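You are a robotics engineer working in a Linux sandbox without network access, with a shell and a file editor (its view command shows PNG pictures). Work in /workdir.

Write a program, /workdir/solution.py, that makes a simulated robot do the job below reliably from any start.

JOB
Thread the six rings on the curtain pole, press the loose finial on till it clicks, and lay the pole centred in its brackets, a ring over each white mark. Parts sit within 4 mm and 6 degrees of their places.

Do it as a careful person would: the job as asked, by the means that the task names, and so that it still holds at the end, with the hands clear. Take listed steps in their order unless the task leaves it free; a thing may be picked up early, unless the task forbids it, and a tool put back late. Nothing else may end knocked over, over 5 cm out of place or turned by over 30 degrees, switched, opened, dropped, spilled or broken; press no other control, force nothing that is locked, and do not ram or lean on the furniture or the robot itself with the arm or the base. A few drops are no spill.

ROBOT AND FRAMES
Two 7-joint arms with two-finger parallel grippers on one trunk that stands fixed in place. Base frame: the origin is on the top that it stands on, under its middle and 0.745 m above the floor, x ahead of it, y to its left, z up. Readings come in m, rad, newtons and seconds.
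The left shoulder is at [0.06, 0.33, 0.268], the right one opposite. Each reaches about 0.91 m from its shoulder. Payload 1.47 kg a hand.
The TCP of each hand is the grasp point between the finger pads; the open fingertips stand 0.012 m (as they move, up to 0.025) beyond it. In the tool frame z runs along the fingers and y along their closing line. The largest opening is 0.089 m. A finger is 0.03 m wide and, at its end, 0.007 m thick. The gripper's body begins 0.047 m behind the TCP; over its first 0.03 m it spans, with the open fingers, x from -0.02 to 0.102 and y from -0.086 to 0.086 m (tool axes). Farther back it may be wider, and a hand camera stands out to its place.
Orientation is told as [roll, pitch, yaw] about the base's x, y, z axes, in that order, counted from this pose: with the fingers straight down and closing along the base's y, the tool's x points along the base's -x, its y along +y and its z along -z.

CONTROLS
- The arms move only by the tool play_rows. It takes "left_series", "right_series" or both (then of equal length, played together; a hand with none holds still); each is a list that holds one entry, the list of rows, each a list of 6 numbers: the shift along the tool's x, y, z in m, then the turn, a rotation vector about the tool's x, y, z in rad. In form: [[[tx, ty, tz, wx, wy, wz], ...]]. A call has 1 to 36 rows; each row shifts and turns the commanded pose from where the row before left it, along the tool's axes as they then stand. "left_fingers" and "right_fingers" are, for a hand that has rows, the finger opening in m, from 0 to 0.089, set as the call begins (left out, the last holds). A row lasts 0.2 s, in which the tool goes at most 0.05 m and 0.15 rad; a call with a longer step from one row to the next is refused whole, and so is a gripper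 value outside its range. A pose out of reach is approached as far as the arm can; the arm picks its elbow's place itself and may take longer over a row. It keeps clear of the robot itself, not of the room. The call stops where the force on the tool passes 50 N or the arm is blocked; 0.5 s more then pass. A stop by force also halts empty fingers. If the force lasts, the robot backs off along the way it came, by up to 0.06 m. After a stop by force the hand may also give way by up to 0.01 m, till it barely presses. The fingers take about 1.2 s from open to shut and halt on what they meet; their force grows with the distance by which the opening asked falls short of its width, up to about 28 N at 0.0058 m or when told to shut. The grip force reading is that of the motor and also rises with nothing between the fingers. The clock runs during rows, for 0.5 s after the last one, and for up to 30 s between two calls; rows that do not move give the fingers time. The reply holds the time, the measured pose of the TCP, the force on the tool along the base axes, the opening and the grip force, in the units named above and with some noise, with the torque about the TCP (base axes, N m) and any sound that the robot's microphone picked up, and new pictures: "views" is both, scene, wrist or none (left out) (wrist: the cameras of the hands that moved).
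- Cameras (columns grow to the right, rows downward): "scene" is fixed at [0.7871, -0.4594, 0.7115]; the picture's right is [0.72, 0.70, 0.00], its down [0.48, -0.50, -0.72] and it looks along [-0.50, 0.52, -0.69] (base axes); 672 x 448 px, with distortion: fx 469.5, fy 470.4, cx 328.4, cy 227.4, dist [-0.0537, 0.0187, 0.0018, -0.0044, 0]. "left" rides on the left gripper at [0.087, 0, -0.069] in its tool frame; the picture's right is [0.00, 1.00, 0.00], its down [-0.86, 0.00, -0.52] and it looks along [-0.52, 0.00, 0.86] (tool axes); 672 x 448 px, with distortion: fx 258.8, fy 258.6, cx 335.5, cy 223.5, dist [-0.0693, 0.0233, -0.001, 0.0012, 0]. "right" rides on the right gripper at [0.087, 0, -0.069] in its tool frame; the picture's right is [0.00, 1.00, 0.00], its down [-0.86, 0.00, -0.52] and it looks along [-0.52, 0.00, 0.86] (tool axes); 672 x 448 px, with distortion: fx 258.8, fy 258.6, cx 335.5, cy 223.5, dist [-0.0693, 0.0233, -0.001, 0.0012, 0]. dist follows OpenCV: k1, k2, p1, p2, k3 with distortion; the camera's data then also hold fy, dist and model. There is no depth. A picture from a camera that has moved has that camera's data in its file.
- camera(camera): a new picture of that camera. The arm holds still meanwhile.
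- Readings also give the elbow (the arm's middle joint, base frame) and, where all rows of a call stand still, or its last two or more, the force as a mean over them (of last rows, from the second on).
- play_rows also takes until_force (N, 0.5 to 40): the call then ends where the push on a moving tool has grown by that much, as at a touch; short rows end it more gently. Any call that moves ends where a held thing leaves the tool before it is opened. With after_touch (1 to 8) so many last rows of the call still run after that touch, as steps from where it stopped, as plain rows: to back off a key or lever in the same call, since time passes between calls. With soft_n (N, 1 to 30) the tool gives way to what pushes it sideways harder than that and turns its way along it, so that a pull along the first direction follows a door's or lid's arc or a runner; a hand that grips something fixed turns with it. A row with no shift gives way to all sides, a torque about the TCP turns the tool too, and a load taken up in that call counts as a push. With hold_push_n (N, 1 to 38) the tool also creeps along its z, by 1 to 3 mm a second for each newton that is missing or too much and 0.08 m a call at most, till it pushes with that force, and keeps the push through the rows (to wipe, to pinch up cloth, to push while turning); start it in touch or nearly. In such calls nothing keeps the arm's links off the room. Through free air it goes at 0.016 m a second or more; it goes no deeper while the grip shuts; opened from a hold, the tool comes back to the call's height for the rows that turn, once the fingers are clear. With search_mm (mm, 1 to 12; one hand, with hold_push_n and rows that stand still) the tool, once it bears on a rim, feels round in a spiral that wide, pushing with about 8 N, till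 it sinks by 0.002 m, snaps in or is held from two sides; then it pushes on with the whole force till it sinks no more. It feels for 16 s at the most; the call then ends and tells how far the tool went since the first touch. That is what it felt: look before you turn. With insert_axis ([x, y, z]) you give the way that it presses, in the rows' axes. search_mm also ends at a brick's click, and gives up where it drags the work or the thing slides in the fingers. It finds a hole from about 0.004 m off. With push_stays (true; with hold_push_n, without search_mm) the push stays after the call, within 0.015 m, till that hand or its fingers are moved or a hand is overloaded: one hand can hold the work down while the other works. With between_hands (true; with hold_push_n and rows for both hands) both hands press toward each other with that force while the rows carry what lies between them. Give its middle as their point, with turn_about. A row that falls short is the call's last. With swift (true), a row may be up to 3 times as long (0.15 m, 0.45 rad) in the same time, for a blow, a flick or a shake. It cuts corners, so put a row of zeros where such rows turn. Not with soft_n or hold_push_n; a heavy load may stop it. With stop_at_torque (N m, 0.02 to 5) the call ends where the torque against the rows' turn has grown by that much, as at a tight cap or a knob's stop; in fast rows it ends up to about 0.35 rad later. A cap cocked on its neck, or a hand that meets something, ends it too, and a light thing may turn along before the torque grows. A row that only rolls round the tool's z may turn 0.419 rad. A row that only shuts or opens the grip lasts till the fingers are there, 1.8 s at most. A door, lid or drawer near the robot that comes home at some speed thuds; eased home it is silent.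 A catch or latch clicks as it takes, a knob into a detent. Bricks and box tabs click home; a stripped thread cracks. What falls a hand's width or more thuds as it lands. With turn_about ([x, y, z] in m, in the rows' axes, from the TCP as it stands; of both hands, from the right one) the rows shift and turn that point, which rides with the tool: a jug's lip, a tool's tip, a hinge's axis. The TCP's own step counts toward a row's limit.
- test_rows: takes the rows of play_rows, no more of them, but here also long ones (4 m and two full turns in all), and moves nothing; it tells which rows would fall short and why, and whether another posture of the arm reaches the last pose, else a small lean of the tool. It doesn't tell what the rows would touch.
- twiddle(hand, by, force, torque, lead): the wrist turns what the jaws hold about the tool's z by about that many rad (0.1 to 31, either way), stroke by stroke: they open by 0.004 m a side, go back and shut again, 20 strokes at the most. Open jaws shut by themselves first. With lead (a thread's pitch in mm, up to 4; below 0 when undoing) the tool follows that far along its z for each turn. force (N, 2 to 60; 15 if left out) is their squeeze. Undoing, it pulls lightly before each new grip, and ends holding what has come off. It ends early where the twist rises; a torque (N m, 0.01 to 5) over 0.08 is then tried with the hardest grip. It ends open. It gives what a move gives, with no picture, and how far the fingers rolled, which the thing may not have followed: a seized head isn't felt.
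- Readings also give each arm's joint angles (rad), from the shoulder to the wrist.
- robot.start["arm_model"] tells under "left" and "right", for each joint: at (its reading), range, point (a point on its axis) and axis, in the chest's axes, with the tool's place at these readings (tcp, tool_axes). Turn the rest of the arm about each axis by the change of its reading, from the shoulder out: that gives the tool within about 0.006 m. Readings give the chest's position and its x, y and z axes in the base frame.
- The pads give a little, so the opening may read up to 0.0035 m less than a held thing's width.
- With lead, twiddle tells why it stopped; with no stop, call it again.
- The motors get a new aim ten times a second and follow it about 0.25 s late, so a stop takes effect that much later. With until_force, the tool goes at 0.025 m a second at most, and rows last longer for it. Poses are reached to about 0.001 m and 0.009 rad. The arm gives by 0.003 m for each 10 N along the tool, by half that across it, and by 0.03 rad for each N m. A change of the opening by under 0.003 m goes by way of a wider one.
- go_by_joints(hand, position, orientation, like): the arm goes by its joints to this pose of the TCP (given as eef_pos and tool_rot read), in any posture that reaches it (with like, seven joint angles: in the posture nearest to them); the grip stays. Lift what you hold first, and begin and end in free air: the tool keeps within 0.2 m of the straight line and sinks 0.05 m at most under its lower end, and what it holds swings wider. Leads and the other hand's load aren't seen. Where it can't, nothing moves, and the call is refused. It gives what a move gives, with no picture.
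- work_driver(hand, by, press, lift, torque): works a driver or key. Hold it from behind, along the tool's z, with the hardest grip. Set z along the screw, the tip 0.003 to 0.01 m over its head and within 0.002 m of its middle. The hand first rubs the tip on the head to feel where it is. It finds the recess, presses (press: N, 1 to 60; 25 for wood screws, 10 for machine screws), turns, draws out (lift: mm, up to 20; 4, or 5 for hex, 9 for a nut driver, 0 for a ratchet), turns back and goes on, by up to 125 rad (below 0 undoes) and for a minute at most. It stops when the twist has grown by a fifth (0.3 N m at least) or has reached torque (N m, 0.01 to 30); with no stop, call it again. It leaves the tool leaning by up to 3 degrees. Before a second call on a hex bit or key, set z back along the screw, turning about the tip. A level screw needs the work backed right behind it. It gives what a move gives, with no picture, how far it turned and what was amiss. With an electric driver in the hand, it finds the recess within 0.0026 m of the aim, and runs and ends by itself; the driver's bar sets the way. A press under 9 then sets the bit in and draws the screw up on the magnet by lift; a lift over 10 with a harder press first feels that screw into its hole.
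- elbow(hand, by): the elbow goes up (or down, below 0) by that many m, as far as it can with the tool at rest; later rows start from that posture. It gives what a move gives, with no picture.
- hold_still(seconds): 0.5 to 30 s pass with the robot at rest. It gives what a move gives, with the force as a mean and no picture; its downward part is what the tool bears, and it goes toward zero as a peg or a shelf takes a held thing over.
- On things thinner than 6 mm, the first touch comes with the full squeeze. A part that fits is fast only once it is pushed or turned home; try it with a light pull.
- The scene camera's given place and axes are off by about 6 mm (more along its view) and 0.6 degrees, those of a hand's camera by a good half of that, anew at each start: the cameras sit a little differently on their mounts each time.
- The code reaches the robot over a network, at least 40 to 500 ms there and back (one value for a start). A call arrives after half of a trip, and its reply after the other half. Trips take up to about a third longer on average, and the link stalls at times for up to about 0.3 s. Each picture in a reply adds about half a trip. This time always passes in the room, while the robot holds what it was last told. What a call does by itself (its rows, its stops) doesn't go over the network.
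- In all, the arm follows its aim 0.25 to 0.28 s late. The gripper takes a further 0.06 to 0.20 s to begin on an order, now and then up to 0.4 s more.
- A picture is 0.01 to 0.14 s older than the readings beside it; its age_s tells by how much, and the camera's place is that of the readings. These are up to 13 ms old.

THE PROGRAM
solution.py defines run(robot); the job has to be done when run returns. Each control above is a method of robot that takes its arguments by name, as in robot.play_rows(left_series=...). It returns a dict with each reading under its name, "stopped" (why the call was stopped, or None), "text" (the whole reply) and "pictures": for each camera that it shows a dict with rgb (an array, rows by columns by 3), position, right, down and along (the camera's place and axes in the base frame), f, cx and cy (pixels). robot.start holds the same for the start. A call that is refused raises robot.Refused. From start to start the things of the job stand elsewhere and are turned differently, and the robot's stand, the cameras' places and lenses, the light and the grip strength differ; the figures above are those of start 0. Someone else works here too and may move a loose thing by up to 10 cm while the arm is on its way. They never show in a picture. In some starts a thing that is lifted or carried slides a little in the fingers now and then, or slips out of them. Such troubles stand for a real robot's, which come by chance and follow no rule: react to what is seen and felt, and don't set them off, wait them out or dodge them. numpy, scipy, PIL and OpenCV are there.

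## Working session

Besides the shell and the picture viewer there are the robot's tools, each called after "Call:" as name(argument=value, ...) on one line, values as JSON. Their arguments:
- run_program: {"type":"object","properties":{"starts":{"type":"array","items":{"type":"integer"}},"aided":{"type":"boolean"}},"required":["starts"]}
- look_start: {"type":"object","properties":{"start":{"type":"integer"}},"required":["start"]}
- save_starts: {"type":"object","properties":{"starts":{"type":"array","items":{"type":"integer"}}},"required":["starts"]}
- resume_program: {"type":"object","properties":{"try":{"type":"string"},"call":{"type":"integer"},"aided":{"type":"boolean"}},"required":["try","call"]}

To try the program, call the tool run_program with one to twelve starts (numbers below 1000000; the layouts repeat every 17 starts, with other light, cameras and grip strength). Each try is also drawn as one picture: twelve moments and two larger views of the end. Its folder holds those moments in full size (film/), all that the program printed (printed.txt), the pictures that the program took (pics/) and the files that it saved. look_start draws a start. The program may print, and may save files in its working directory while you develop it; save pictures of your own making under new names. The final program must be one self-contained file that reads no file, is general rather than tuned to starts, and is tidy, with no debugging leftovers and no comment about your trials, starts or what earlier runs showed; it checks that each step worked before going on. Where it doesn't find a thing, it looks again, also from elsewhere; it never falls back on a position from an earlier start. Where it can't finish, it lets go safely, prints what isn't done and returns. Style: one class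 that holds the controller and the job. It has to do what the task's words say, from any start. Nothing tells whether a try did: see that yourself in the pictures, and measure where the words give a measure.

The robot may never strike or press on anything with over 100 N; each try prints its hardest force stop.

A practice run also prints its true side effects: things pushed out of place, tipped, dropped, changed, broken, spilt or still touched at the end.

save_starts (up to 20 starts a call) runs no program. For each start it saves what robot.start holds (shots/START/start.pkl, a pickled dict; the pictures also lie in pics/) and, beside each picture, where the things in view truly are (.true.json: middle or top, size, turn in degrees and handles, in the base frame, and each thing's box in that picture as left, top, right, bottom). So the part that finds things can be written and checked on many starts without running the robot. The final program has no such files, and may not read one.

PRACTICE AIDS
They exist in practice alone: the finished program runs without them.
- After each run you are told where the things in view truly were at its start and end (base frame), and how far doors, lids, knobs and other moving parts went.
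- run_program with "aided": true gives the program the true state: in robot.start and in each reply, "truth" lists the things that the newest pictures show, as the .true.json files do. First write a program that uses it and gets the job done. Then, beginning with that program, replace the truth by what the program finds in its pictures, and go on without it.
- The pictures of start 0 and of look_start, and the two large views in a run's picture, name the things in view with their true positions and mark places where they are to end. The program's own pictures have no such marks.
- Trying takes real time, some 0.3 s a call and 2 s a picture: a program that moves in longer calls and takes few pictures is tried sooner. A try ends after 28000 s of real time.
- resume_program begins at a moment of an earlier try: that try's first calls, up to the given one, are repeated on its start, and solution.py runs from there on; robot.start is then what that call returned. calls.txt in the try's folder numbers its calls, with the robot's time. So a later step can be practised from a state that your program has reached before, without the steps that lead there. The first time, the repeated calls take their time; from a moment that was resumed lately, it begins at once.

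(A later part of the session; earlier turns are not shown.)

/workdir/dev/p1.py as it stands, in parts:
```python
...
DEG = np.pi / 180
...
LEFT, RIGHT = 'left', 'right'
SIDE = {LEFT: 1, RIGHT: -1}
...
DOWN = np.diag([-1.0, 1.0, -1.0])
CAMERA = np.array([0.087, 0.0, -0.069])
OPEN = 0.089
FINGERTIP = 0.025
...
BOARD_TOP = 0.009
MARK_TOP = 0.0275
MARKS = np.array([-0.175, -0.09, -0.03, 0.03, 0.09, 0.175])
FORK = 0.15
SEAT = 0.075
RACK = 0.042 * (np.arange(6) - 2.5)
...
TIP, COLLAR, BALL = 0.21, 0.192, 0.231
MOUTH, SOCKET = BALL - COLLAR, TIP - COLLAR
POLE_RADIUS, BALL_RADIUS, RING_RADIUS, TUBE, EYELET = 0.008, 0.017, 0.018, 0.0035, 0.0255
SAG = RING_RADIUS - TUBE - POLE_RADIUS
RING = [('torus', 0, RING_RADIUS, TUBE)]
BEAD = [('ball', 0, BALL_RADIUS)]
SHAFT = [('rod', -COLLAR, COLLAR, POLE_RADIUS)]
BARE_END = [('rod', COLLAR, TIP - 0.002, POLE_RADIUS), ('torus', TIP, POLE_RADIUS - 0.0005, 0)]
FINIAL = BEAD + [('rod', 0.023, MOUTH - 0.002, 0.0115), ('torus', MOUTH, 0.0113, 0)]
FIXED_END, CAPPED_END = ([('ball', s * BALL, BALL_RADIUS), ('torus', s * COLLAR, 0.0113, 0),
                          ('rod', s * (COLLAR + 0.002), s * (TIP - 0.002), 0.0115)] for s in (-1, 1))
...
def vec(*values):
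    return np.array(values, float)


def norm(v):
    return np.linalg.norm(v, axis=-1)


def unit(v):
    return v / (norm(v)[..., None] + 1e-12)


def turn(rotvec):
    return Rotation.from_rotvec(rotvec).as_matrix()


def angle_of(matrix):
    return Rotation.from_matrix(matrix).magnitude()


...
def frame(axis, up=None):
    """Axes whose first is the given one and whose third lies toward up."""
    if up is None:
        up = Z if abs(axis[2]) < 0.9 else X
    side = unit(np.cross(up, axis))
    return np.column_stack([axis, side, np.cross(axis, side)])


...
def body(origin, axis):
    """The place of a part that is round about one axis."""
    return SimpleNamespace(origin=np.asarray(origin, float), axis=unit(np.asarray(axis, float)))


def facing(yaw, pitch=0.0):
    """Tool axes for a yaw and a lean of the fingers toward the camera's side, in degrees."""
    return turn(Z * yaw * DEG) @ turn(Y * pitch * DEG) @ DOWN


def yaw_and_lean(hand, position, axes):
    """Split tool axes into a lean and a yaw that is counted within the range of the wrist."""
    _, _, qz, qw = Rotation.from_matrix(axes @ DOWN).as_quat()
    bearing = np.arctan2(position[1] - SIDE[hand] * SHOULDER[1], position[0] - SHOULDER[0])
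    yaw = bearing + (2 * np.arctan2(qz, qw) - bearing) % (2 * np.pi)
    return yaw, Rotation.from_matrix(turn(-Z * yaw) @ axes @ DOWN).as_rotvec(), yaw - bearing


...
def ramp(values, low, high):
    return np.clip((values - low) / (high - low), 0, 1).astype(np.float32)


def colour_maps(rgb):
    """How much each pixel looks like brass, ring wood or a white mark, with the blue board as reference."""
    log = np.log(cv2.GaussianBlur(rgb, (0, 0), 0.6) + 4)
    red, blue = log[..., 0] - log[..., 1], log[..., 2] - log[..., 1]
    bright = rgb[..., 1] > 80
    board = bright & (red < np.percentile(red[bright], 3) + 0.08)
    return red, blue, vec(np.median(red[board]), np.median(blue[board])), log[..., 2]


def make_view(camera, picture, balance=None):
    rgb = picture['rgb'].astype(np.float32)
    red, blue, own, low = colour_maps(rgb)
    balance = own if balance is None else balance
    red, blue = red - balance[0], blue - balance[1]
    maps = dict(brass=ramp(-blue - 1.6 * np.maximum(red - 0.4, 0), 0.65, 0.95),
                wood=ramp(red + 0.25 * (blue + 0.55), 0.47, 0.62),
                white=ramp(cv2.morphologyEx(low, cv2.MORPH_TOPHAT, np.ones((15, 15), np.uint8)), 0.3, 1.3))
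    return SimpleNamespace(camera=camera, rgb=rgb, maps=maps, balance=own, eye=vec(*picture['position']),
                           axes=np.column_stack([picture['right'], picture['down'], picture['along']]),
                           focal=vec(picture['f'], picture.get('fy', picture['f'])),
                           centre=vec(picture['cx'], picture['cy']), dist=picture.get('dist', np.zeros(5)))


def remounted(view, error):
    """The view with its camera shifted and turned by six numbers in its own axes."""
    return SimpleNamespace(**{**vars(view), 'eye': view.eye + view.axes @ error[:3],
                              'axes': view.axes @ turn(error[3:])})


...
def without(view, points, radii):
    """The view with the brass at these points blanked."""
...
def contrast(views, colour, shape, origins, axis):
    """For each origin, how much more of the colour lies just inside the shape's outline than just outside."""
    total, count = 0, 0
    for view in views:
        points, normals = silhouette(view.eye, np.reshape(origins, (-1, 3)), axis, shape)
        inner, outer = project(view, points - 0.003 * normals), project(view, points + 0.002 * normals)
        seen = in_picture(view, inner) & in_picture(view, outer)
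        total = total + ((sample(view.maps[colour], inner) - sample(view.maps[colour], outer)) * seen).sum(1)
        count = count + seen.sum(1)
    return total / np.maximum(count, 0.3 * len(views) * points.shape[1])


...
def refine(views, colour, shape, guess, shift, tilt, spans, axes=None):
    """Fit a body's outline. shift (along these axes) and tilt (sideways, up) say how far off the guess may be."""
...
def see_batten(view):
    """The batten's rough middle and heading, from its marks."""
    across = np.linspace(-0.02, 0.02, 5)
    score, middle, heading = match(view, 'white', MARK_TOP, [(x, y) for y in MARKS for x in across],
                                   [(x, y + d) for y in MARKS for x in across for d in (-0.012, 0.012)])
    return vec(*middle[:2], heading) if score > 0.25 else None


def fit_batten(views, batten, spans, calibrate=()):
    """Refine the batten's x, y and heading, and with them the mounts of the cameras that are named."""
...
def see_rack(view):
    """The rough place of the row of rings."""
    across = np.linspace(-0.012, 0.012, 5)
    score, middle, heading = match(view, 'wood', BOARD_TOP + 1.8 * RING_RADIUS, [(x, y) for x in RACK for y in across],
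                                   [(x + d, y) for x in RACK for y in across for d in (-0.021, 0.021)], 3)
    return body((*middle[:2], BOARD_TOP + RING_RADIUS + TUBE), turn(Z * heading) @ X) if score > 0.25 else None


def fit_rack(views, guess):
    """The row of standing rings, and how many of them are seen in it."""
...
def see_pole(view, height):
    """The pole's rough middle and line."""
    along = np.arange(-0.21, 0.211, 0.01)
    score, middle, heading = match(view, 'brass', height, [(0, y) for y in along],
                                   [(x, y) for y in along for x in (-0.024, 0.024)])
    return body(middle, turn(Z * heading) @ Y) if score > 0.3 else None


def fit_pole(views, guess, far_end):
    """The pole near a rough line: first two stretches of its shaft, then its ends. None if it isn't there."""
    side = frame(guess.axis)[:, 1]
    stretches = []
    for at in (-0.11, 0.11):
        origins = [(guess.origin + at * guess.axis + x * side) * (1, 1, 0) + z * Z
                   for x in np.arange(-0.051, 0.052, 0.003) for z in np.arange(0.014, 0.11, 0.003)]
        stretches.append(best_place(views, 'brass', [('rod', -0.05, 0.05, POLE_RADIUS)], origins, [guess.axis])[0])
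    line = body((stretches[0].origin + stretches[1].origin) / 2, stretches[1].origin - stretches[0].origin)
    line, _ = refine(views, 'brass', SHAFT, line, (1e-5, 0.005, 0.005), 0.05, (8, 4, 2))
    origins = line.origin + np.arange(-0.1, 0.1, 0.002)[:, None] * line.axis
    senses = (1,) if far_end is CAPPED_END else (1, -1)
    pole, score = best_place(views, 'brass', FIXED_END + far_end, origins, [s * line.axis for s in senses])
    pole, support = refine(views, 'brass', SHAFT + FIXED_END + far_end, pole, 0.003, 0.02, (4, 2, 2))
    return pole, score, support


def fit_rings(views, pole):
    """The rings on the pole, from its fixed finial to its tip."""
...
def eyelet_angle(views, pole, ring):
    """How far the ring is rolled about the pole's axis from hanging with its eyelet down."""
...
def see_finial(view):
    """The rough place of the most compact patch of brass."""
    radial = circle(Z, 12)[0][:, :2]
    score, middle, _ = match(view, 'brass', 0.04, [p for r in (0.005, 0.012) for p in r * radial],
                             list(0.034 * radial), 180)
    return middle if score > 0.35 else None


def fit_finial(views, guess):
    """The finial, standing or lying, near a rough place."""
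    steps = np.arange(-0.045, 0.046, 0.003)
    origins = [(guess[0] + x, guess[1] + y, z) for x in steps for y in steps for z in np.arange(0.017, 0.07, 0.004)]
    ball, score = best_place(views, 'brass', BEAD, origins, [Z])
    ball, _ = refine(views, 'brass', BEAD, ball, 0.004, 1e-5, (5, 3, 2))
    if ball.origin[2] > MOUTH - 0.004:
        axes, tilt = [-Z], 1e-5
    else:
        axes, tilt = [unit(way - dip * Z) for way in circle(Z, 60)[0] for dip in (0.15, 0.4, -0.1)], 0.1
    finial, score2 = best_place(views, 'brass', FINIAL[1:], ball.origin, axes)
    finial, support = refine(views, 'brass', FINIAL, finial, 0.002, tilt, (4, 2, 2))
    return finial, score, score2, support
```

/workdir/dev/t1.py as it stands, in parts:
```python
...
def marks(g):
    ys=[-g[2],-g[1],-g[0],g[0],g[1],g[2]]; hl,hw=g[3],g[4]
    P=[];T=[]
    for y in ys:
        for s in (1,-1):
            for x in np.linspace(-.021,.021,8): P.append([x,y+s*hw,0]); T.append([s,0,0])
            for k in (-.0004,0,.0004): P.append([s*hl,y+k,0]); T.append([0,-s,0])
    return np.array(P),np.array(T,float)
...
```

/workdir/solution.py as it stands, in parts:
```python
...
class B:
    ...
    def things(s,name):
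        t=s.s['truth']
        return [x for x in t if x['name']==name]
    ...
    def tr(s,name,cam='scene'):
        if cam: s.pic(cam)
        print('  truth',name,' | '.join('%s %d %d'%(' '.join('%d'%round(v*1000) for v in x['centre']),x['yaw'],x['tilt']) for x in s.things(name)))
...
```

View /workdir/tmp/a.png

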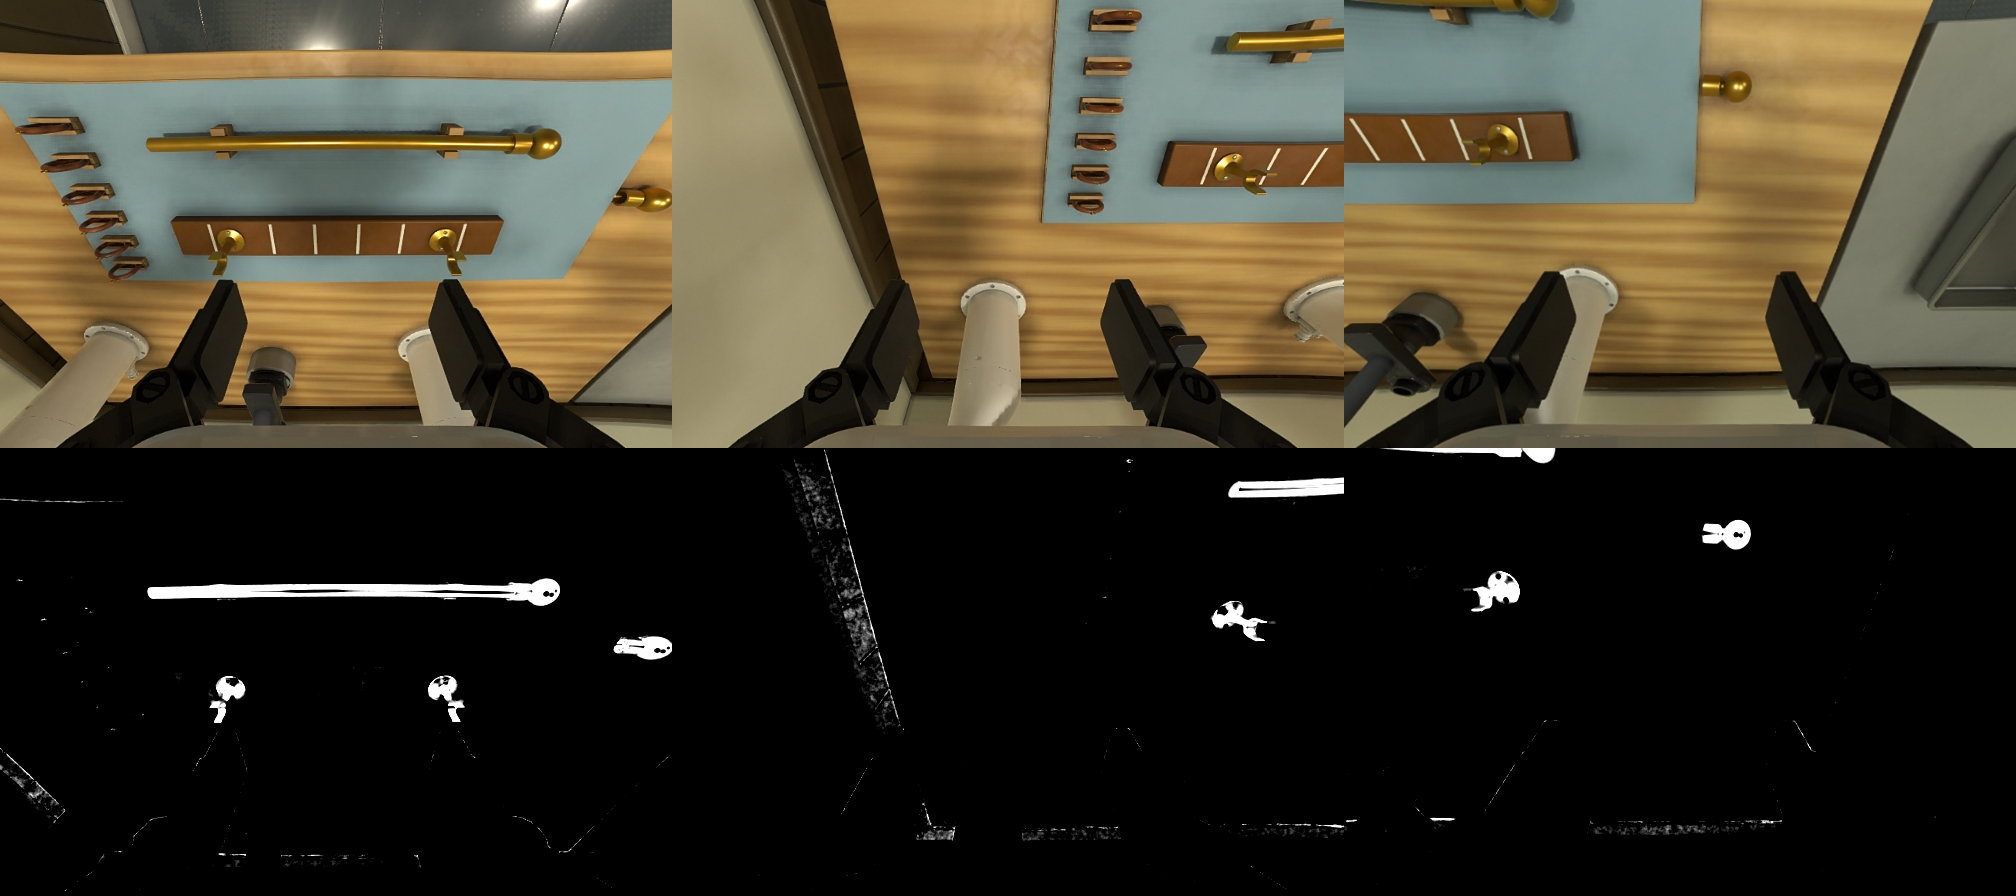

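```bash
cd /workdir && python3 - <<'E'
s=open('dev/p1.py').read()
a=s.index('def colour_maps'); b=s.index('    return SimpleNamespace(camera=camera')
s=s[:a]+'''def make_view(camera, picture, balance=None):
    """A picture with its camera and with maps of how much each pixel looks like brass, ring wood or a white mark.

    Colours count from balance, the hue of the blue board, which is read from the picture if it is not given.
    """
    rgb = picture['rgb'].astype(np.float32)
    log = np.log(cv2.GaussianBlur(rgb, (0, 0), 0.6) + 4)
    red, blue = log[..., 0] - log[..., 1], log[..., 2] - log[..., 1]
    if balance is None:
        bright = rgb[..., 1] > np.percentile(rgb[..., 1], 30)
        board = bright & (red < np.percentile(red[bright], 3) + 0.08)
        balance = np.median(red[board]), np.median(blue[board])
    red, blue = red - balance[0], blue - balance[1]
    brass = ramp(-blue - 1.6 * np.maximum(red - 0.4, 0), 0.65, 0.95)
    gleam = cv2.morphologyEx(brass, cv2.MORPH_CLOSE, np.ones((11, 11), np.uint8)) * ramp(rgb[..., 0], 200, 230)
    maps = dict(brass=np.maximum(brass, gleam),
                wood=ramp(red + 0.25 * (blue + 0.55), 0.47, 0.62),
                white=ramp(cv2.morphologyEx(log[..., 2], cv2.MORPH_TOPHAT, np.ones((15, 15), np.uint8)), 0.3, 1.3))
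'''+s[b:].replace('balance=own','balance=balance')
s=s.replace("    return total / np.maximum(count, 0.3 * len(views) * points.shape[1])","    return total / np.sqrt(np.maximum(count, 1) * max(count.max(), 0.3 * points.shape[1]))")
s=s.replace("""        placed = points @ axes.T + vec(*(batten + x)[:2], 0) if len(x) == 3 else \\
            points @ axes.T + vec(*(batten + x[:3])[:2], 0)
""","""        placed = points @ axes.T + vec(*(batten[:2] + x[:2]), 0)
""")
s=s.replace("""    return pole, score, support
""","""    pole.score, pole.support = score, support
    return pole if score > 0.25 and support > 0.4 else None
""")
s=s.replace("""    return finial, score, score2, support
""","""    finial.score, finial.support = score, support
    return finial if score > 0.45 else None
""").replace("finial, score2 =","finial, _ =")
open('dev/p1.py','w').write(s)
E
cat > dev/p2.py <<'E'


def ring_aims(places, shift):
    """The places on the pole nearest to the marks that the rings can slide to while it lies shifted so."""
    stops = vec(-COLLAR - 0.003, -FORK - shift, FORK - shift, COLLAR + 0.003)
    bays = np.searchsorted(stops[1:3], places)
    aims = np.clip(MARKS, stops[bays] + 0.013, stops[bays + 1] - 0.013)
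    for bay in range(3):
        group = np.flatnonzero(bays == bay)
        for k in group[1:]:
            aims[k] = max(aims[k], aims[k - 1] + 0.024)
        for n, k in enumerate(group[::-1]):
            aims[k] = min(aims[k], stops[bay + 1] - 0.013 - 0.024 * n)
    return aims


def strays(places):
    """How many rings would be on the wrong side of a bracket, or on one, if the pole lay centred."""
    beyond = (np.abs(places) - FORK) * np.where(np.abs(MARKS) > FORK, 1, -1)
    return np.sum((beyond < 0.011) | ((np.abs(MARKS) > FORK) & (places * MARKS < 0)))


def choose_shift(places):
    """How far off centre to lay the pole: not at all once every ring is on its own side of the brackets."""
    def cost(shift):
        room = np.abs(np.abs(places + shift) - FORK).min()
        return 1000 * max(0.013 - room, 0) + strays(ring_aims(places, shift)) - 5 * abs(shift)

    return 0.0 if strays(places) == 0 else min(np.arange(-0.032, 0.0321, 0.001), key=cost)


# ---------------------------------------------------------------- the robot at work

class CurtainPoleJob:
    """The controller and the job. A step that goes wrong raises RuntimeError and is tried again."""

    def __init__(self, robot):
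        self.robot = robot
        self.readings = dict(robot.start)
        self.mounts = {}
        self.balances = {}
        self.batten = None
        self.held = {LEFT: None, RIGHT: None}
        self.pole = None
        self.finial = None
        self.ring_places = None
        self.clicked = False
        self.capped = False
        self.laid = False

    # ------------------------------------------------------------ moving

    def call(self, control, **arguments):
        """Use a control, keep its readings and notice what has left a hand."""
        try:
            reply = getattr(self.robot, control)(**arguments)
        except self.robot.Refused as refusal:
            raise RuntimeError(f'the robot refused a move ({refusal})') from refusal
        self.readings.update(reply)
        self.clicked |= 'snap' in reply['text'] or 'click' in reply['text']
        for hand, part in self.held.items():
            if part and self.readings[hand + '_width'] < 0.6 * part.width:
                self.held[hand] = None
                raise RuntimeError(f'the {hand} hand lost what it held')
        return reply

    def pose(self, hand):
        axes = Rotation.from_euler('xyz', self.readings[hand + '_tool_rot']).as_matrix() @ DOWN
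        return vec(*self.readings[hand + '_eef_pos']), axes

    def at(self, x, y, z):
        """A place given from the batten's middle: ahead, to the left, and above the table."""
        return vec(*self.batten[:2], 0) + self.heading() @ vec(x, y, z)

    def heading(self):
        return turn(Z * self.batten[2])

    def rows_to(self, hand, goal, axes, point, step):
        """Rows that take a point of the tool straight to the goal, turning the way that the wrist allows."""
        position, start_axes = self.pose(hand)
        start = position + start_axes @ point
        yaw0, lean0, _ = yaw_and_lean(hand, position, start_axes)
        yaw1, lean1, _ = yaw_and_lean(hand, goal - axes @ point, axes)
        swing = abs(yaw1 - yaw0) + norm(lean1 - lean0)
        count = int(max((norm(goal - start) + swing * norm(point)) / step, swing / min(0.14, 0.03 + 3 * step))) + 1
        rows, last_axes = [], start_axes
        for t in np.arange(1, count + 1) / count:
            next_axes = turn(Z * (yaw0 + t * (yaw1 - yaw0))) @ turn(lean0 + t * (lean1 - lean0)) @ DOWN
            next_position = start + t * (goal - start) - next_axes @ point
            rows.append([*((next_position - position) @ last_axes).tolist(),
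                         *Rotation.from_matrix(last_axes.T @ next_axes).as_rotvec().tolist()])
            position, last_axes = next_position, next_axes
        return rows + [[0.0] * 6]

    def miss(self, hand, goal, axes, point):
        position, now = self.pose(hand)
        return norm(position + now @ point - goal) + 0.15 * angle_of(now.T @ axes)

    def move(self, hand, goal, axes=None, point=0 * Z, step=0.045, touch=None, fingers=None, exact=False, strict=True):
        """Take a point of the tool to the goal. Returns False where a touch of that many newtons ended the move."""
        axes = self.pose(hand)[1] if axes is None else axes
        options = {} if touch is None else {'until_force': touch}
        if fingers is not None:
            options[hand + '_fingers'] = fingers
        for _ in range(3 if exact else 1):
            rows = self.rows_to(hand, goal, axes, point, step)
            for first in range(0, len(rows), 36):
                stop = self.call('play_rows', **{hand + '_series': [rows[first:first + 36]]}, **options)['stopped']
                if stop and 'as was asked' in stop:
                    return False
                if stop:
                    raise RuntimeError(f'the {hand} arm was stopped ({stop})')
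            if self.miss(hand, goal, axes, point) < 0.0005:
                break
        if strict and self.miss(hand, goal, axes, point) > 0.02:
            raise RuntimeError(f'the {hand} arm fell short')
        return True

    def shift(self, hand, by, **options):
        return self.move(hand, self.pose(hand)[0] + by, **options)

    def travel(self, hand, goal, axes, point=0 * Z, **options):
        """Move through free air, rising first where the hand is down among the things."""
        height = self.pose(hand)[0][2]
        if height < 0.125:
            self.shift(hand, (0.135 - height) * Z, step=0.03)
        return self.move(hand, goal, axes, point, **options)

    def park(self, hand):
        self.travel(hand, self.at(0.03, SIDE[hand] * 0.44, 0.26), facing(180), strict=False,
                    step=0.03 if self.held[hand] else 0.045)

    def set_fingers(self, hand, opening):
        self.call('play_rows', **{hand + '_series': [[[0.0] * 6]], hand + '_fingers': opening})
        return self.readings[hand + '_width']

    def release(self, hand, opening):
        """Open the fingers and draw them back."""
        self.held[hand] = None
        self.set_fingers(hand, opening)
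        self.shift(hand, -0.06 * self.pose(hand)[1][:, 2], step=0.02)

    def note_held(self, hand, part):
        """Keep a part's place in the axes of the hand that holds it."""
        position, axes = self.pose(hand)
        self.held[hand] = body((part.origin - position) @ axes, part.axis @ axes)
        self.held[hand].width = self.readings[hand + '_width']

    def where_held(self, hand):
        position, axes = self.pose(hand)
        return body(position + axes @ self.held[hand].origin, axes @ self.held[hand].axis)

    # ------------------------------------------------------------ looking

    def look(self, camera):
        view = make_view(camera, self.call('camera', camera=camera)['pictures'][camera], self.balances.get(camera))
        return remounted(view, self.mounts.get(camera, np.zeros(6)))

    def look_from(self, hand, eye, axes):
        self.travel(hand, eye, axes, CAMERA, strict=False, fingers=None if self.held[hand] else OPEN)
        return self.look(hand)

    def look_over(self, hand, eye, yaw=180, pitch=0):
        """A picture from a place and at a yaw that count from the batten."""
        return self.look_from(hand, self.at(*eye), self.heading() @ facing(yaw, pitch))

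    def search(self, hand, near=None):
        """Overviews from one place after another, the first above where the thing should be."""
        if near is not None:
            yield self.look_from(hand, vec(near[0] + 0.08, near[1], 0.32), facing(180))
        for x, y in ((0.16, 0.3), (0.16, 0.0), (0.04, 0.4), (0.02, 0.1), (0.12, -0.15)):
            yield self.look_over(hand, (x, SIDE[hand] * y, 0.36))
        yield self.look('scene')

    def find_batten(self):
        for x, y in ((0.46, -0.12), (0.52, -0.28), (0.5, 0.02), (0.38, -0.12), (0.6, -0.15)):
            view = self.look_from(RIGHT, vec(x, y, 0.38), facing(180))
            guess = see_batten(view)
            if guess is not None:
                batten, _, support = fit_batten([view], guess, (8, 5, 3, 2))
                if support > 0.4:
                    self.batten, self.balances[RIGHT] = batten, view.balance
                    return
        raise RuntimeError('the batten was not found')

    def check_batten(self, views):
        """Follow the batten, which is loose, in pictures that show some of its marks."""
        batten, _, support = fit_batten(views, self.batten, (6, 3, 2))
        if support > 0.2:
            self.batten = batten
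        return support > 0.2

    def survey(self):
        """Turn both hands to the middle of their range, find the batten and calibrate the cameras on its marks."""
        for hand, position in ((RIGHT, [0.33, -0.5, 0.28]), (LEFT, [0.36, 0.3, 0.28])):
            self.call('go_by_joints', hand=hand, position=position, orientation=[0.0, 0.0, np.pi],
                      like=[0, 0, 0, 2.1, 0, 1.2, 0])
        self.find_batten()
        views = []
        for hand in (RIGHT, LEFT):
            views.append(self.look_over(hand, (0.05, 0, 0.3)))
            self.balances[hand] = views[-1].balance
            views += [self.look_over(hand, (0.01, -0.12, 0.23), 90), self.look_over(hand, (0.14, 0, 0.22), 180, -20),
                      self.look_over(hand, (0.01, 0.12, 0.23), 270)]
            self.park(hand)
        batten, mounts, support = fit_batten(views, self.batten, (10, 10, 6, 4, 2, 2), (LEFT, RIGHT))
        if support < 0.5:
            raise RuntimeError('the cameras could not be calibrated')
        self.batten, self.mounts = batten, mounts

    def find_rack(self):
        """The row of six standing rings, with its axis pointing to the robot."""
        for view in self.search(LEFT, self.at(0.05, 0.3, 0)):
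            guess = see_rack(view)
            if guess is None:
                continue
            close = [self.look_from(LEFT, guess.origin + (0.0, 0.0, 0.2), facing(270)),
                     self.look_from(LEFT, guess.origin + (0.14, -0.02, 0.2), facing(180))]
            rack, scores = fit_rack(close, guess)
            rack.scores = scores
            if scores.min() > 0.2:
                rack.axis = -rack.axis
                return rack
        raise RuntimeError('six rings standing in a row were not found')

    def far_end(self):
        return CAPPED_END if self.capped else BARE_END

    def find_pole(self, hand):
        """Find the pole wherever it lies. Returns the pictures that it was measured in."""
        for view in self.search(hand, self.at(0.1, 0, 0) if self.pole is None else self.pole.origin):
            guess = see_pole(view, 0.04)
            if guess is None:
                continue
            yaw = np.degrees(np.arctan2(-guess.axis[0], guess.axis[1]))
            axes, ahead = facing(180 + yaw), turn(Z * yaw * DEG) @ X
            middle = guess.origin * (1, 1, 0) + SIDE[hand] * 0.03 * guess.axis
            views = [self.look_from(hand, middle + x * ahead + z * Z, axes) for x, z in ((0.11, 0.27), (0.0, 0.31))]
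            pole = fit_pole(views, guess, self.far_end())
            if pole:
                self.pole = pole
                return views
        raise RuntimeError('the pole was not found')

    def find_rings(self, views):
        rings = fit_rings(views, self.pole)
        if len(rings) < len(MARKS):
            raise RuntimeError(f'only {len(rings)} rings were seen on the pole')
        self.ring_places = np.array([ring.place for ring in rings])
        return rings

    def loose_brass(self, view):
        """The view without the brass of the brackets and the pole."""
        pole = self.where_held(LEFT) if self.held[LEFT] else self.pole
        places = np.arange(-BALL, TIP + 0.005, 0.008)
        view = without(view, pole.origin + places[:, None] * pole.axis, np.where(places < -COLLAR, 0.02, 0.012))
        forks = np.array([self.at(0, y, z) for y in (-FORK, FORK) for z in np.linspace(MARK_TOP, SEAT + 0.005, 6)])
        return without(view, forks, np.where(forks[:, 2] < 0.03, 0.021, 0.016))

    def find_finial(self):
        for view in self.search(RIGHT, self.at(0.06, -0.27, 0) if self.finial is None else self.finial.origin):
            guess = see_finial(self.loose_brass(view))
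            if guess is None:
                continue
            views = [self.loose_brass(self.look_from(RIGHT, guess * (1, 1, 0) + eye, facing(180)))
                     for eye in ((0.12, 0.04, 0.21), (0.04, -0.04, 0.23))]
            finial = fit_finial(views, guess)
            if finial:
                self.finial = finial
                return
        raise RuntimeError('the loose finial was not found')

    def measure_held_pole(self, views):
        """Find how the pole now sits in the left hand, in which it may have slid."""
        pole, support = refine(views, 'brass', SHAFT + FIXED_END + self.far_end(), self.where_held(LEFT),
                               0.005, 0.05, (16, 10, 6, 3, 2, 2))
        pole.support = support
        if support < 0.15:
            raise RuntimeError('the pole was not seen in the hand')
        self.note_held(LEFT, pole)
        self.pole = pole
        return pole

    # ------------------------------------------------------------ the pole

    def free_stretch(self, balance):
        """The place on the pole near its balance point where rings leave room for the fingers."""
        places = np.arange(-0.115, 0.116, 0.002)
        room = np.abs(places[:, None] - self.ring_places).min(1)
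        return places[np.argmax(np.minimum(room, 0.036) - 0.05 * np.abs(places - balance))]

    def grasp_axes(self, hand, place, lean):
        """The place on the pole, tool axes across it with the camera toward its fixed finial, and the grip's depth."""
        spot = self.pole.origin + place * self.pole.axis
        axes = frame(self.pole.axis) @ facing(0, lean)
        if self.capped and abs(yaw_and_lean(hand, spot, axes)[2] - np.pi) > 150 * DEG:
            axes = frame(-self.pole.axis) @ facing(0, lean)
        return spot, axes, max(0.008, FINGERTIP + 0.015 * np.tan(lean * DEG) - (spot[2] - BOARD_TOP - 0.002) / np.cos(lean * DEG))

    def reach_round_pole(self, hand, place, lean):
        """Bring the open fingers round the pole, after a last look that it is still there."""
        spot, axes, depth = self.grasp_axes(hand, place, lean)
        self.travel(hand, spot + 0.05 * Z, axes, (depth + 0.05) * Z, fingers=0.034)
        self.move(hand, spot, axes, (depth + 0.05) * Z, step=0.02)
        view = self.look(hand)
        pole, support = refine([view], 'brass', SHAFT + FIXED_END + self.far_end(), self.pole,
                               (0.001, 0.003, 0.0002), (0.01, 0.001), (8, 4, 2))
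        pole.support = support
        if support < 0.25 or norm(pole.origin - self.pole.origin) > 0.005:
            raise RuntimeError('the pole is no longer where it was')
        self.pole = pole
        spot, axes, depth = self.grasp_axes(hand, place, lean)
        self.move(hand, spot, axes, (depth + 0.035) * Z, step=0.01, exact=True)
        if not self.move(hand, spot, axes, depth * Z, step=0.004, touch=4) \
                and self.miss(hand, spot, axes, depth * Z) > 0.006:
            self.shift(hand, -0.05 * axes[:, 2], step=0.02)
            raise RuntimeError('the fingers met something beside the pole')
        return spot, axes, depth

    def shut_on_pole(self, hand):
        if not 0.012 < self.set_fingers(hand, 0.0) < 0.019:
            self.release(hand, 0.034)
            raise RuntimeError('the fingers missed the pole')

    def take_pole(self):
        """Pick the pole up with the left hand; a bare one far back and leaning, so that all rings fit on in reach."""
        bare = self.ring_places is None
        self.reach_round_pole(LEFT, -0.07 if bare else self.free_stretch(0 if self.capped else -0.04), 30 if bare else 0)
        self.shut_on_pole(LEFT)
        self.note_held(LEFT, self.pole)
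        self.laid = False
        self.shift(LEFT, ((0.115 if bare else 0.135) - self.pole.origin[2]) * Z, step=0.012)

    def carry(self, middle, axis, step=0.025, **options):
        """Take the held pole's middle to a place and its axis to a direction, with the hand above it."""
        grip = self.held[LEFT]
        axes = frame(axis) @ frame(grip.axis, -Z).T
        place = -grip.origin @ grip.axis
        try:
            return self.move(LEFT, middle + place * axis, axes, grip.origin + place * grip.axis, step, **options)
        finally:
            if self.held[LEFT]:
                self.pole = self.where_held(LEFT)

    def thread_rings(self):
        """Push the pole's tip through the whole row of rings as they stand in their holders."""
        if not self.held[LEFT]:
            self.park(RIGHT)
            self.rack = self.find_rack()
            self.find_pole(LEFT)
            self.take_pole()
        rack = self.rack

        def middle(tip, lift=0.0):
            return rack.origin + (tip - TIP) * rack.axis + (0.002 + lift) * Z

        self.carry(middle(RACK[0] - 0.025, 0.08), rack.axis)
        self.carry(middle(RACK[0] - 0.025, 0.02), rack.axis, 0.015)
        self.look_from_side(rack)
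        for tip in (RACK[0] - 0.015, RACK[2] + 0.015, RACK[5] + 0.036):
            views = [self.look(RIGHT), self.look(LEFT)]
            self.measure_held_pole(views)
            now = (self.pole.origin - rack.origin) @ rack.axis + TIP
            self.carry(middle(now), rack.axis, 0.004, exact=True)
            if not self.carry(middle(tip), rack.axis, 0.005, touch=2.5):
                self.carry(middle(RACK[0] - 0.025), rack.axis, 0.005)
                raise RuntimeError('the pole met a ring')
        views = [self.look(RIGHT), self.look(LEFT)]
        pole = self.measure_held_pole(views)
        centres = rack.origin - RACK[:, None] * rack.axis
        places = (centres - pole.origin) @ pole.axis
        off_axis = norm(centres - pole.origin - places[:, None] * pole.axis)
        self.dbg = contrast(views[:1], 'wood', RING, centres, rack.axis), off_axis
        if off_axis.max() > SAG + 0.001 or places.max() > COLLAR - 0.008:
            raise RuntimeError('the pole is not through all rings')
        self.ring_places = np.sort(places)

    def look_from_side(self, rack):
        axes = frame(-rack.axis)
        self.travel(RIGHT, rack.origin + axes @ vec(0.11, -0.28, 0.16), axes @ facing(90, -32), CAMERA,
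                    strict=False, fingers=OPEN)

    # ------------------------------------------------------------ the finial

    def take_finial(self):
        """Pick the finial up by its ball, from above; a lying one with its mouth toward the camera."""
        self.find_finial()
        finial = self.finial
        axes = facing(180)
        if finial.axis[2] > -0.7:
            axes = frame(-unit(finial.axis * (1, 1, 0))) @ DOWN
            in_range = yaw_and_lean(RIGHT, finial.origin, axes)[2]
            axes = turn(Z * (np.clip(in_range, 22 * DEG, 338 * DEG) - in_range)) @ axes
        self.travel(RIGHT, finial.origin + 0.09 * Z, axes, 0.01 * Z, fingers=0.05)
        self.move(RIGHT, finial.origin + 0.05 * Z, axes, 0.01 * Z, step=0.02, exact=True)
        view = self.look(RIGHT)
        self.dbg = contrast([view], 'brass', BEAD, finial.origin, Z)[0]
        if self.dbg < 0.4:
            raise RuntimeError('the finial is no longer where it was')
        self.move(RIGHT, finial.origin, axes, 0.01 * Z, step=0.004, touch=4)
        if not 0.03 < self.set_fingers(RIGHT, 0.0) < 0.037:
            self.release(RIGHT, 0.06)
            raise RuntimeError('the fingers missed the finial')
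        self.note_held(RIGHT, finial)
        self.held[RIGHT].origin[1] = 0
        self.shift(RIGHT, (0.15 - finial.origin[2]) * Z, step=0.015)

    def measure_held_finial(self, view):
        """Find how the finial now sits in the right hand; its distance from the camera is kept as it was gripped."""
        finial = self.where_held(RIGHT)
        axes = frame(unit(finial.origin - view.eye), self.pose(RIGHT)[1][:, 1])
        finial, support = refine([view], 'brass', FINIAL, finial, (0.0002, 0.003, 0.001), 0.1, (12, 6, 3, 2, 2), axes)
        finial.support = support
        self.note_held(RIGHT, finial)
        return finial

    def offer_finial(self, depth, aside=(0, 0), step=0.03, **options):
        """Hold the finial in line with the pole, its mouth so far over the tip and so far to the side and up."""
        pole, grip = self.where_held(LEFT), self.held[RIGHT]
        own = frame(pole.axis)
        axes = frame(-pole.axis, own[:, 2] + 0.6 * own[:, 1]) @ frame(grip.axis, CAMERA - grip.origin).T
        goal = pole.origin + own @ vec(TIP - depth, *aside)
        return self.move(RIGHT, goal, axes, grip.origin + MOUTH * grip.axis, step, **options)

    def finial_depth(self):
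        pole, finial = self.where_held(LEFT), self.where_held(RIGHT)
        return TIP - (finial.origin + MOUTH * finial.axis - pole.origin) @ pole.axis

    def press_finial(self):
        """Hold the pole out with its tip to the right and press the finial on."""
        if not self.held[RIGHT]:
            self.take_finial()
        if not self.held[LEFT]:
            self.park(RIGHT)
            self.find_rings(self.find_pole(LEFT))
            self.take_pole()
        self.travel(RIGHT, self.at(0.07, -0.25, 0.2), facing(200), step=0.03)
        pole = self.where_held(LEFT)
        if pole.origin[2] < 0.1:
            self.carry(pole.origin + 0.04 * Z, pole.axis, 0.005)
            self.carry(pole.origin * (1, 1, 0) + 0.14 * Z, pole.axis, 0.015)
        self.carry(self.at(0.07, 0.21, 0.15), self.heading() @ -Y)
        self.offer_finial(-0.09, (0, 0.03))
        views = [self.look(LEFT)]
        for aside in ((0.04, -0.015), (-0.035, 0.03)):
            self.offer_finial(-0.035, aside)
            views.append(self.look(RIGHT))
        self.measure_held_finial(views[-1])
        self.measure_held_pole(views)
        self.clicked = False
        for aside in ((0, 0), (0.0006, 0.001), (-0.0006, -0.001), (0.001, -0.0006), (-0.001, 0.0006)):
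            self.offer_finial(-0.005, aside, 0.01, exact=True)
            self.offer_finial(SOCKET + 0.002, aside, 0.001, touch=2)
            if not self.clicked and self.finial_depth() > 0.004:
                self.offer_finial(SOCKET + 0.008, aside, 0.001, touch=8)
            self.dbg = aside, self.finial_depth()
            if self.clicked:
                self.capped = True
                self.release(RIGHT, 0.06)
                self.park(RIGHT)
                return
            self.shift(RIGHT, (self.finial_depth() + 0.008) * self.pole.axis, step=0.003)
        self.offer_finial(-0.06)
        raise RuntimeError('the finial did not click')

    # ------------------------------------------------------------ the brackets

    def lay_pole(self):
        """Lower the pole into the brackets so that no ring comes down on one."""
        shift, along = choose_shift(self.ring_places), self.heading() @ Y
        self.park(RIGHT)
        if self.where_held(LEFT).axis @ along < -0.5:
            self.carry(self.at(0.06, 0.1, 0.15), self.heading() @ -X)
        self.carry(self.at(0, shift, SEAT + 0.06), along)
        views = [self.look_over(RIGHT, (0.2, -0.27, 0.25), 180, -20), self.look(LEFT)]
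        if not self.check_batten(views):
            raise RuntimeError('the batten is no longer where it was')
        self.measure_held_pole(views)
        along = self.heading() @ Y
        self.carry(self.at(0, shift, SEAT + 0.045), along, 0.01, exact=True)
        if self.carry(self.at(0, shift, SEAT + 0.018), along, 0.004, touch=2):
            self.carry(self.at(0, shift, SEAT - 0.001), along, 0.0015, touch=2)
        if self.pole.origin[2] > SEAT + 0.005:
            self.carry(self.at(0, shift, SEAT + 0.06), along, 0.01)
            raise RuntimeError('the pole came down on something')
        self.laid = True
        self.release(LEFT, 0.034)
        self.park(LEFT)

    def inspect(self):
        """Measure batten, pole and rings in the brackets from the front. None if the pole isn't seated there."""
        views = [self.look_over(RIGHT, (0.13, y, 0.19), 180, -28) for y in (-0.14, 0.0, 0.14)]
        views.append(self.look_over(RIGHT, (0.03, 0.0, 0.3)))
        if not self.check_batten(views):
            self.find_batten()
            raise RuntimeError('the batten has moved')
        pole = fit_pole(views, body(self.at(0, 0, SEAT), self.heading() @ Y), CAPPED_END)
        if pole is None or max(norm(np.cross(self.at(0, y, SEAT) - pole.origin, pole.axis)) for y in (-FORK, FORK)) > 0.004:
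            return None
        self.pole = pole
        rings = self.find_rings(views)
        for ring in rings:
            ring.roll, ring.roll_score = eyelet_angle(views, pole, ring)
            ring.y = (ring.origin - self.at(0, 0, 0)) @ self.heading() @ Y
            ring.skew = np.arccos(min(ring.axis @ pole.axis, 1))
        return rings

    def pole_shift(self):
        return (self.pole.origin - self.at(0, 0, 0)) @ self.heading() @ Y

    def settle_pole(self, slide, roll):
        """Slide the pole along in its brackets and roll it, stroke by stroke; the rings roll along on it."""
        spot, upright, depth = self.reach_round_pole(RIGHT, self.free_stretch(0), 0)
        axis = self.pole.axis
        strokes = int(abs(roll) / (75 * DEG)) + 1
        ends = 0.2 * roll / strokes * 0 + vec(-0.5, 0.5) * roll / strokes + 0.2 * abs(roll) / strokes
        start, end = (turn(axis * angle) @ upright for angle in ends)
        for _ in range(strokes):
            self.move(RIGHT, spot, start, depth * Z, 0.02, exact=True)
            self.shut_on_pole(RIGHT)
            spot = spot + slide / strokes * axis
            self.move(RIGHT, spot, end, depth * Z, 0.015)
            self.set_fingers(RIGHT, 0.03)
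        self.move(RIGHT, spot, upright, depth * Z, 0.02)
        self.shift(RIGHT, 0.06 * Z, step=0.02)

    def set_ring(self, ring, y, roll):
        """Pinch a ring at its front, which squares it, lift it off the pole a little and set it down at y, rolled."""
        axes = self.heading() @ facing(180)
        point = vec(-0.0295, 0, 0.0165)
        along = self.heading() @ Y
        start, end = (turn(along * angle) @ axes for angle in (-roll / 2, roll / 2))
        centre = ring.origin
        goal = self.at(0, y, SEAT - SAG)
        self.travel(RIGHT, centre + 0.055 * Z, start, point, fingers=0.02, exact=True)
        if not self.move(RIGHT, centre, start, point, 0.005, touch=3):
            self.shift(RIGHT, 0.05 * Z, step=0.02)
            return
        self.move(RIGHT, centre, start, point, 0.005, exact=True)
        if 0.004 < self.set_fingers(RIGHT, 0.0) < 0.016:
            self.move(RIGHT, centre + 0.004 * Z, start, point, 0.004)
            self.move(RIGHT, goal + 0.004 * Z, end, point, 0.012, exact=True)
            self.move(RIGHT, goal + 0.0003 * Z, end, point, 0.002)
        self.set_fingers(RIGHT, 0.016)
        self.shift(RIGHT, 0.06 * Z, step=0.015)

    def set_rings(self, rings, aims, rolls, chosen):
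        """Set the chosen rings in an order in which none has to pass another."""
        down = [k for k in chosen if aims[k] <= rings[k].y]
        for k in down + [k for k in chosen if k not in down][::-1]:
            self.set_ring(rings[k], aims[k], rolls[k])

    def arrange(self):
        """Look at the pole in its brackets and do the next thing that it lacks. True once it lacks nothing."""
        rings = self.inspect() if self.laid else None
        if rings is None:
            self.park(RIGHT)
            self.find_rings(self.find_pole(LEFT))
            self.take_pole()
            return False
        shift, ys = self.pole_shift(), np.array([ring.y for ring in rings])
        if strays(ys) and strays(self.ring_places) and strays(ring_aims(self.ring_places, shift)) < strays(self.ring_places):
            aims = ring_aims(self.ring_places, shift)
            self.set_rings(rings, aims + shift, np.zeros(6), [k for k in range(6) if k == 0])
            return False
        if abs(shift) > 0.008 or strays(ys):
            self.park(RIGHT)
            self.take_pole()
            return False
        rolls = np.array([ring.roll for ring in rings])
        common = np.angle(np.exp(1j * rolls).sum())
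        if abs(common) > 20 * DEG or abs(shift) > 0.0015:
            self.settle_pole(-shift, common * (RING_RADIUS - TUBE) / POLE_RADIUS)
            return False
        amiss = [k for k, ring in enumerate(rings)
                 if abs(ring.y - MARKS[k]) > 0.0018 or ring.skew > 3.5 * DEG or abs(ring.roll) > 4 * DEG]
        self.set_rings(rings, MARKS, np.clip(rolls, -50 * DEG, 50 * DEG), amiss)
        return not amiss

    # ------------------------------------------------------------ the whole job

    def next_step(self):
        """Do the first step that is still open. True once the job is done."""
        if not self.mounts:
            self.survey()
        elif self.ring_places is None:
            self.thread_rings()
        elif not self.capped:
            self.press_finial()
        elif self.held[LEFT]:
            self.lay_pole()
        else:
            return self.arrange()
        return False

    def run(self):
        setbacks = 0
        for _ in range(30):
            try:
                if self.next_step():
                    self.park(RIGHT)
                    print('Done.')
                    return
            except RuntimeError as setback:
                print(f'Setback: {setback}.')
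                setbacks += 1
                if setbacks > 3:
                    break


def run(robot):
    CurtainPoleJob(robot).run()
E
cat > dev/dbg.py <<'E'


# ======== dev wrapper
import pickle, traceback
np.set_printoptions(precision=1, suppress=True, linewidth=220)
class Dbg(CurtainPoleJob):
    dbg = None; rack = None; tr = {}; ncall = 0; depth = 0
    def call(self, control, **a):
        self.ncall += 1
        r = CurtainPoleJob.call(self, control, **a)
        for l in r['text'].split('\n'):
            if 'heard' in l or 'short' in l or 'reach' in l or 'clear of' in l: print('   >> [%d]' % self.ncall, l[:130])
        if 'pictures' in r and r['pictures'] and r.get('truth') is not None:
            new = {}
            for t in r['truth']: new.setdefault(t['name'], []).append(t)
            self.tr = {**self.tr, **new}
        return r
    def look(self, camera):
        v = CurtainPoleJob.look(self, camera); v.n = self.ncall
        return v
    def say(self, *a): print('[%d %.0fs]' % (self.ncall, self.readings['clock']), *a)
    def perr(self, p):
        t = self.tr.get('curtain pole')
        if not t: return ''
        t = t[0]; c = p.origin - 0.019 * p.axis
        return 'err %s tilt %.1f/%s yaw %.1f/%s' % ((c - t['centre']) * 1e3, np.degrees(np.arccos(p.axis[2])), t['tilt'], np.degrees(np.arctan2(p.axis[1], p.axis[0])), t['yaw'])
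    def ferr(self, f):
        t = self.tr.get('loose finial')
        if not t: return ''
        t = t[0]; return 'err %s tilt %.1f/%s' % ((f.origin + 0.011 * f.axis - t['centre']) * 1e3, np.degrees(np.arccos(-f.axis[2])), t['tilt'])
    def survey(self):
        CurtainPoleJob.survey(self); self.say('survey', self.batten * 1e3, {k: v * 1e3 for k, v in self.mounts.items()}, {k: np.array(v) * 100 for k, v in self.balances.items()})
    def find_rack(self):
        r = CurtainPoleJob.find_rack(self); self.say('rack', (r.origin - self.at(0, 0, 0)) * 1e3, r.axis * 1e3, r.scores * 100); return r
    def find_pole(self, hand):
        v = CurtainPoleJob.find_pole(self, hand); self.say('pole', (self.pole.origin - self.at(0, 0, 0)) * 1e3, self.perr(self.pole), '%.2f %.2f' % (self.pole.score, self.pole.support)); return v
    def find_finial(self):
        CurtainPoleJob.find_finial(self); f = self.finial; self.say('finial', (f.origin - self.at(0, 0, 0)) * 1e3, self.ferr(f), '%.2f %.2f' % (f.score, f.support))
    def reach_round_pole(self, *a):
        r = CurtainPoleJob.reach_round_pole(self, *a); self.say('round', a, '%.2f' % self.pole.support); return r
    def measure_held_pole(self, views):
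        o = self.where_held(LEFT); p = CurtainPoleJob.measure_held_pole(self, views)
        self.say(' held pole', 'tip moved', (p.origin + TIP * p.axis - o.origin - TIP * o.axis) * 1e3, self.perr(p), '%.2f' % p.support); return p
    def measure_held_finial(self, view):
        o = self.where_held(RIGHT); p = CurtainPoleJob.measure_held_finial(self, view)
        self.say(' held finial', 'moved', (p.origin - o.origin) * 1e3, (p.axis - o.axis) * 57.3, self.ferr(p), '%.2f' % p.support); return p
    def finial_depth(self):
        d = CurtainPoleJob.finial_depth(self); self.say('  depth %.1f' % (d * 1e3), self.clicked, self.readings['right_ft_force']); return d
    def take_finial(self):
        CurtainPoleJob.take_finial(self); self.say('took finial %.2f' % self.dbg)
    def thread_rings(self):
        CurtainPoleJob.thread_rings(self); self.say('threaded', self.ring_places * 1e3, self.dbg[0] * 100, self.dbg[1] * 1e3)
    def lay_pole(self):
        CurtainPoleJob.lay_pole(self); self.say('laid', (self.pole.origin - self.at(0, 0, 0)) * 1e3)
    def inspect(self):
        r = CurtainPoleJob.inspect(self)
        self.say('inspect', self.batten * 1e3, 'shift %.1f' % (self.pole_shift() * 1e3), self.perr(self.pole))
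        if r:
            print('    y', np.array([x.y for x in r]) * 1e3, 'skew', np.degrees([x.skew for x in r]), 'roll', np.degrees([x.roll for x in r]), 'sc', [int(x.score * 100) for x in r], [int(x.roll_score * 100) for x in r])
            t = sorted(self.tr.get('curtain ring', []), key=lambda t: t['centre'][1])
            if t: print('    T', np.array([x['centre'][1] - self.batten[1] for x in t]) * 1e3, 'yaw', [x['yaw'] for x in t], 'tilt', [x['tilt'] for x in t])
        return r
    def next_step(self):
        st = {k: v for k, v in vars(self).items() if k not in ('robot', 'readings')}
        pickle.dump(st, open('state_%03d.pkl' % self.ncall, 'wb'))
        return CurtainPoleJob.next_step(self)

RESUME = None
def run(robot):
    job = Dbg(robot)
    if RESUME: vars(job).update(pickle.loads(RESUME))
    try: job.run()
    except Exception: traceback.print_exc(limit=-4); print(traceback.format_exc(limit=-4))
E
cat > dev/mk.py <<'E'
import sys
s=open('dev/p1.py').read()+open('dev/p2.py').read()
open('sol.py','w').write(s)
if len(sys.argv)>1 and sys.argv[1]=='final': open('solution.py','w').write(s)
else:
    d=open('dev/dbg.py').read()
    if len(sys.argv)>1: d=d.replace('RESUME = None','RESUME = %r'%open(sys.argv[1],'rb').read())
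    open('solution.py','w').write(s+d)
E
python3 dev/mk.py && python3 -c "
import solution as s, numpy as np
p=np.array([-.037,.005,.047,.089,.132,.174]); d=s.choose_shift(p); print(d,s.ring_aims(p,d),s.strays(p),s.strays(s.ring_aims(p,d)))"
```

```text
0.032000000000000056 [-0.2 -0.1 -0.   0.   0.1  0.2] 1 0
```

```bash
cd /workdir && ls -la dev/p1.py dev/p2.py dev/dbg.py dev/mk.py solution.py && python3 dev/mk.py && python3 -m py_compile solution.py && echo ok
```

```text
-rw-r--r-- 1 agent agent  4587 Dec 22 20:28 dev/dbg.py
-rw-r--r-- 1 agent agent   343 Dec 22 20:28 dev/mk.py
-rw-r--r-- 1 agent agent 21099 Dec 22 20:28 dev/p1.py
-rw-r--r-- 1 agent agent 30128 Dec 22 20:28 dev/p2.py
-rw-r--r-- 1 agent agent 55814 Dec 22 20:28 solution.py
ok
```

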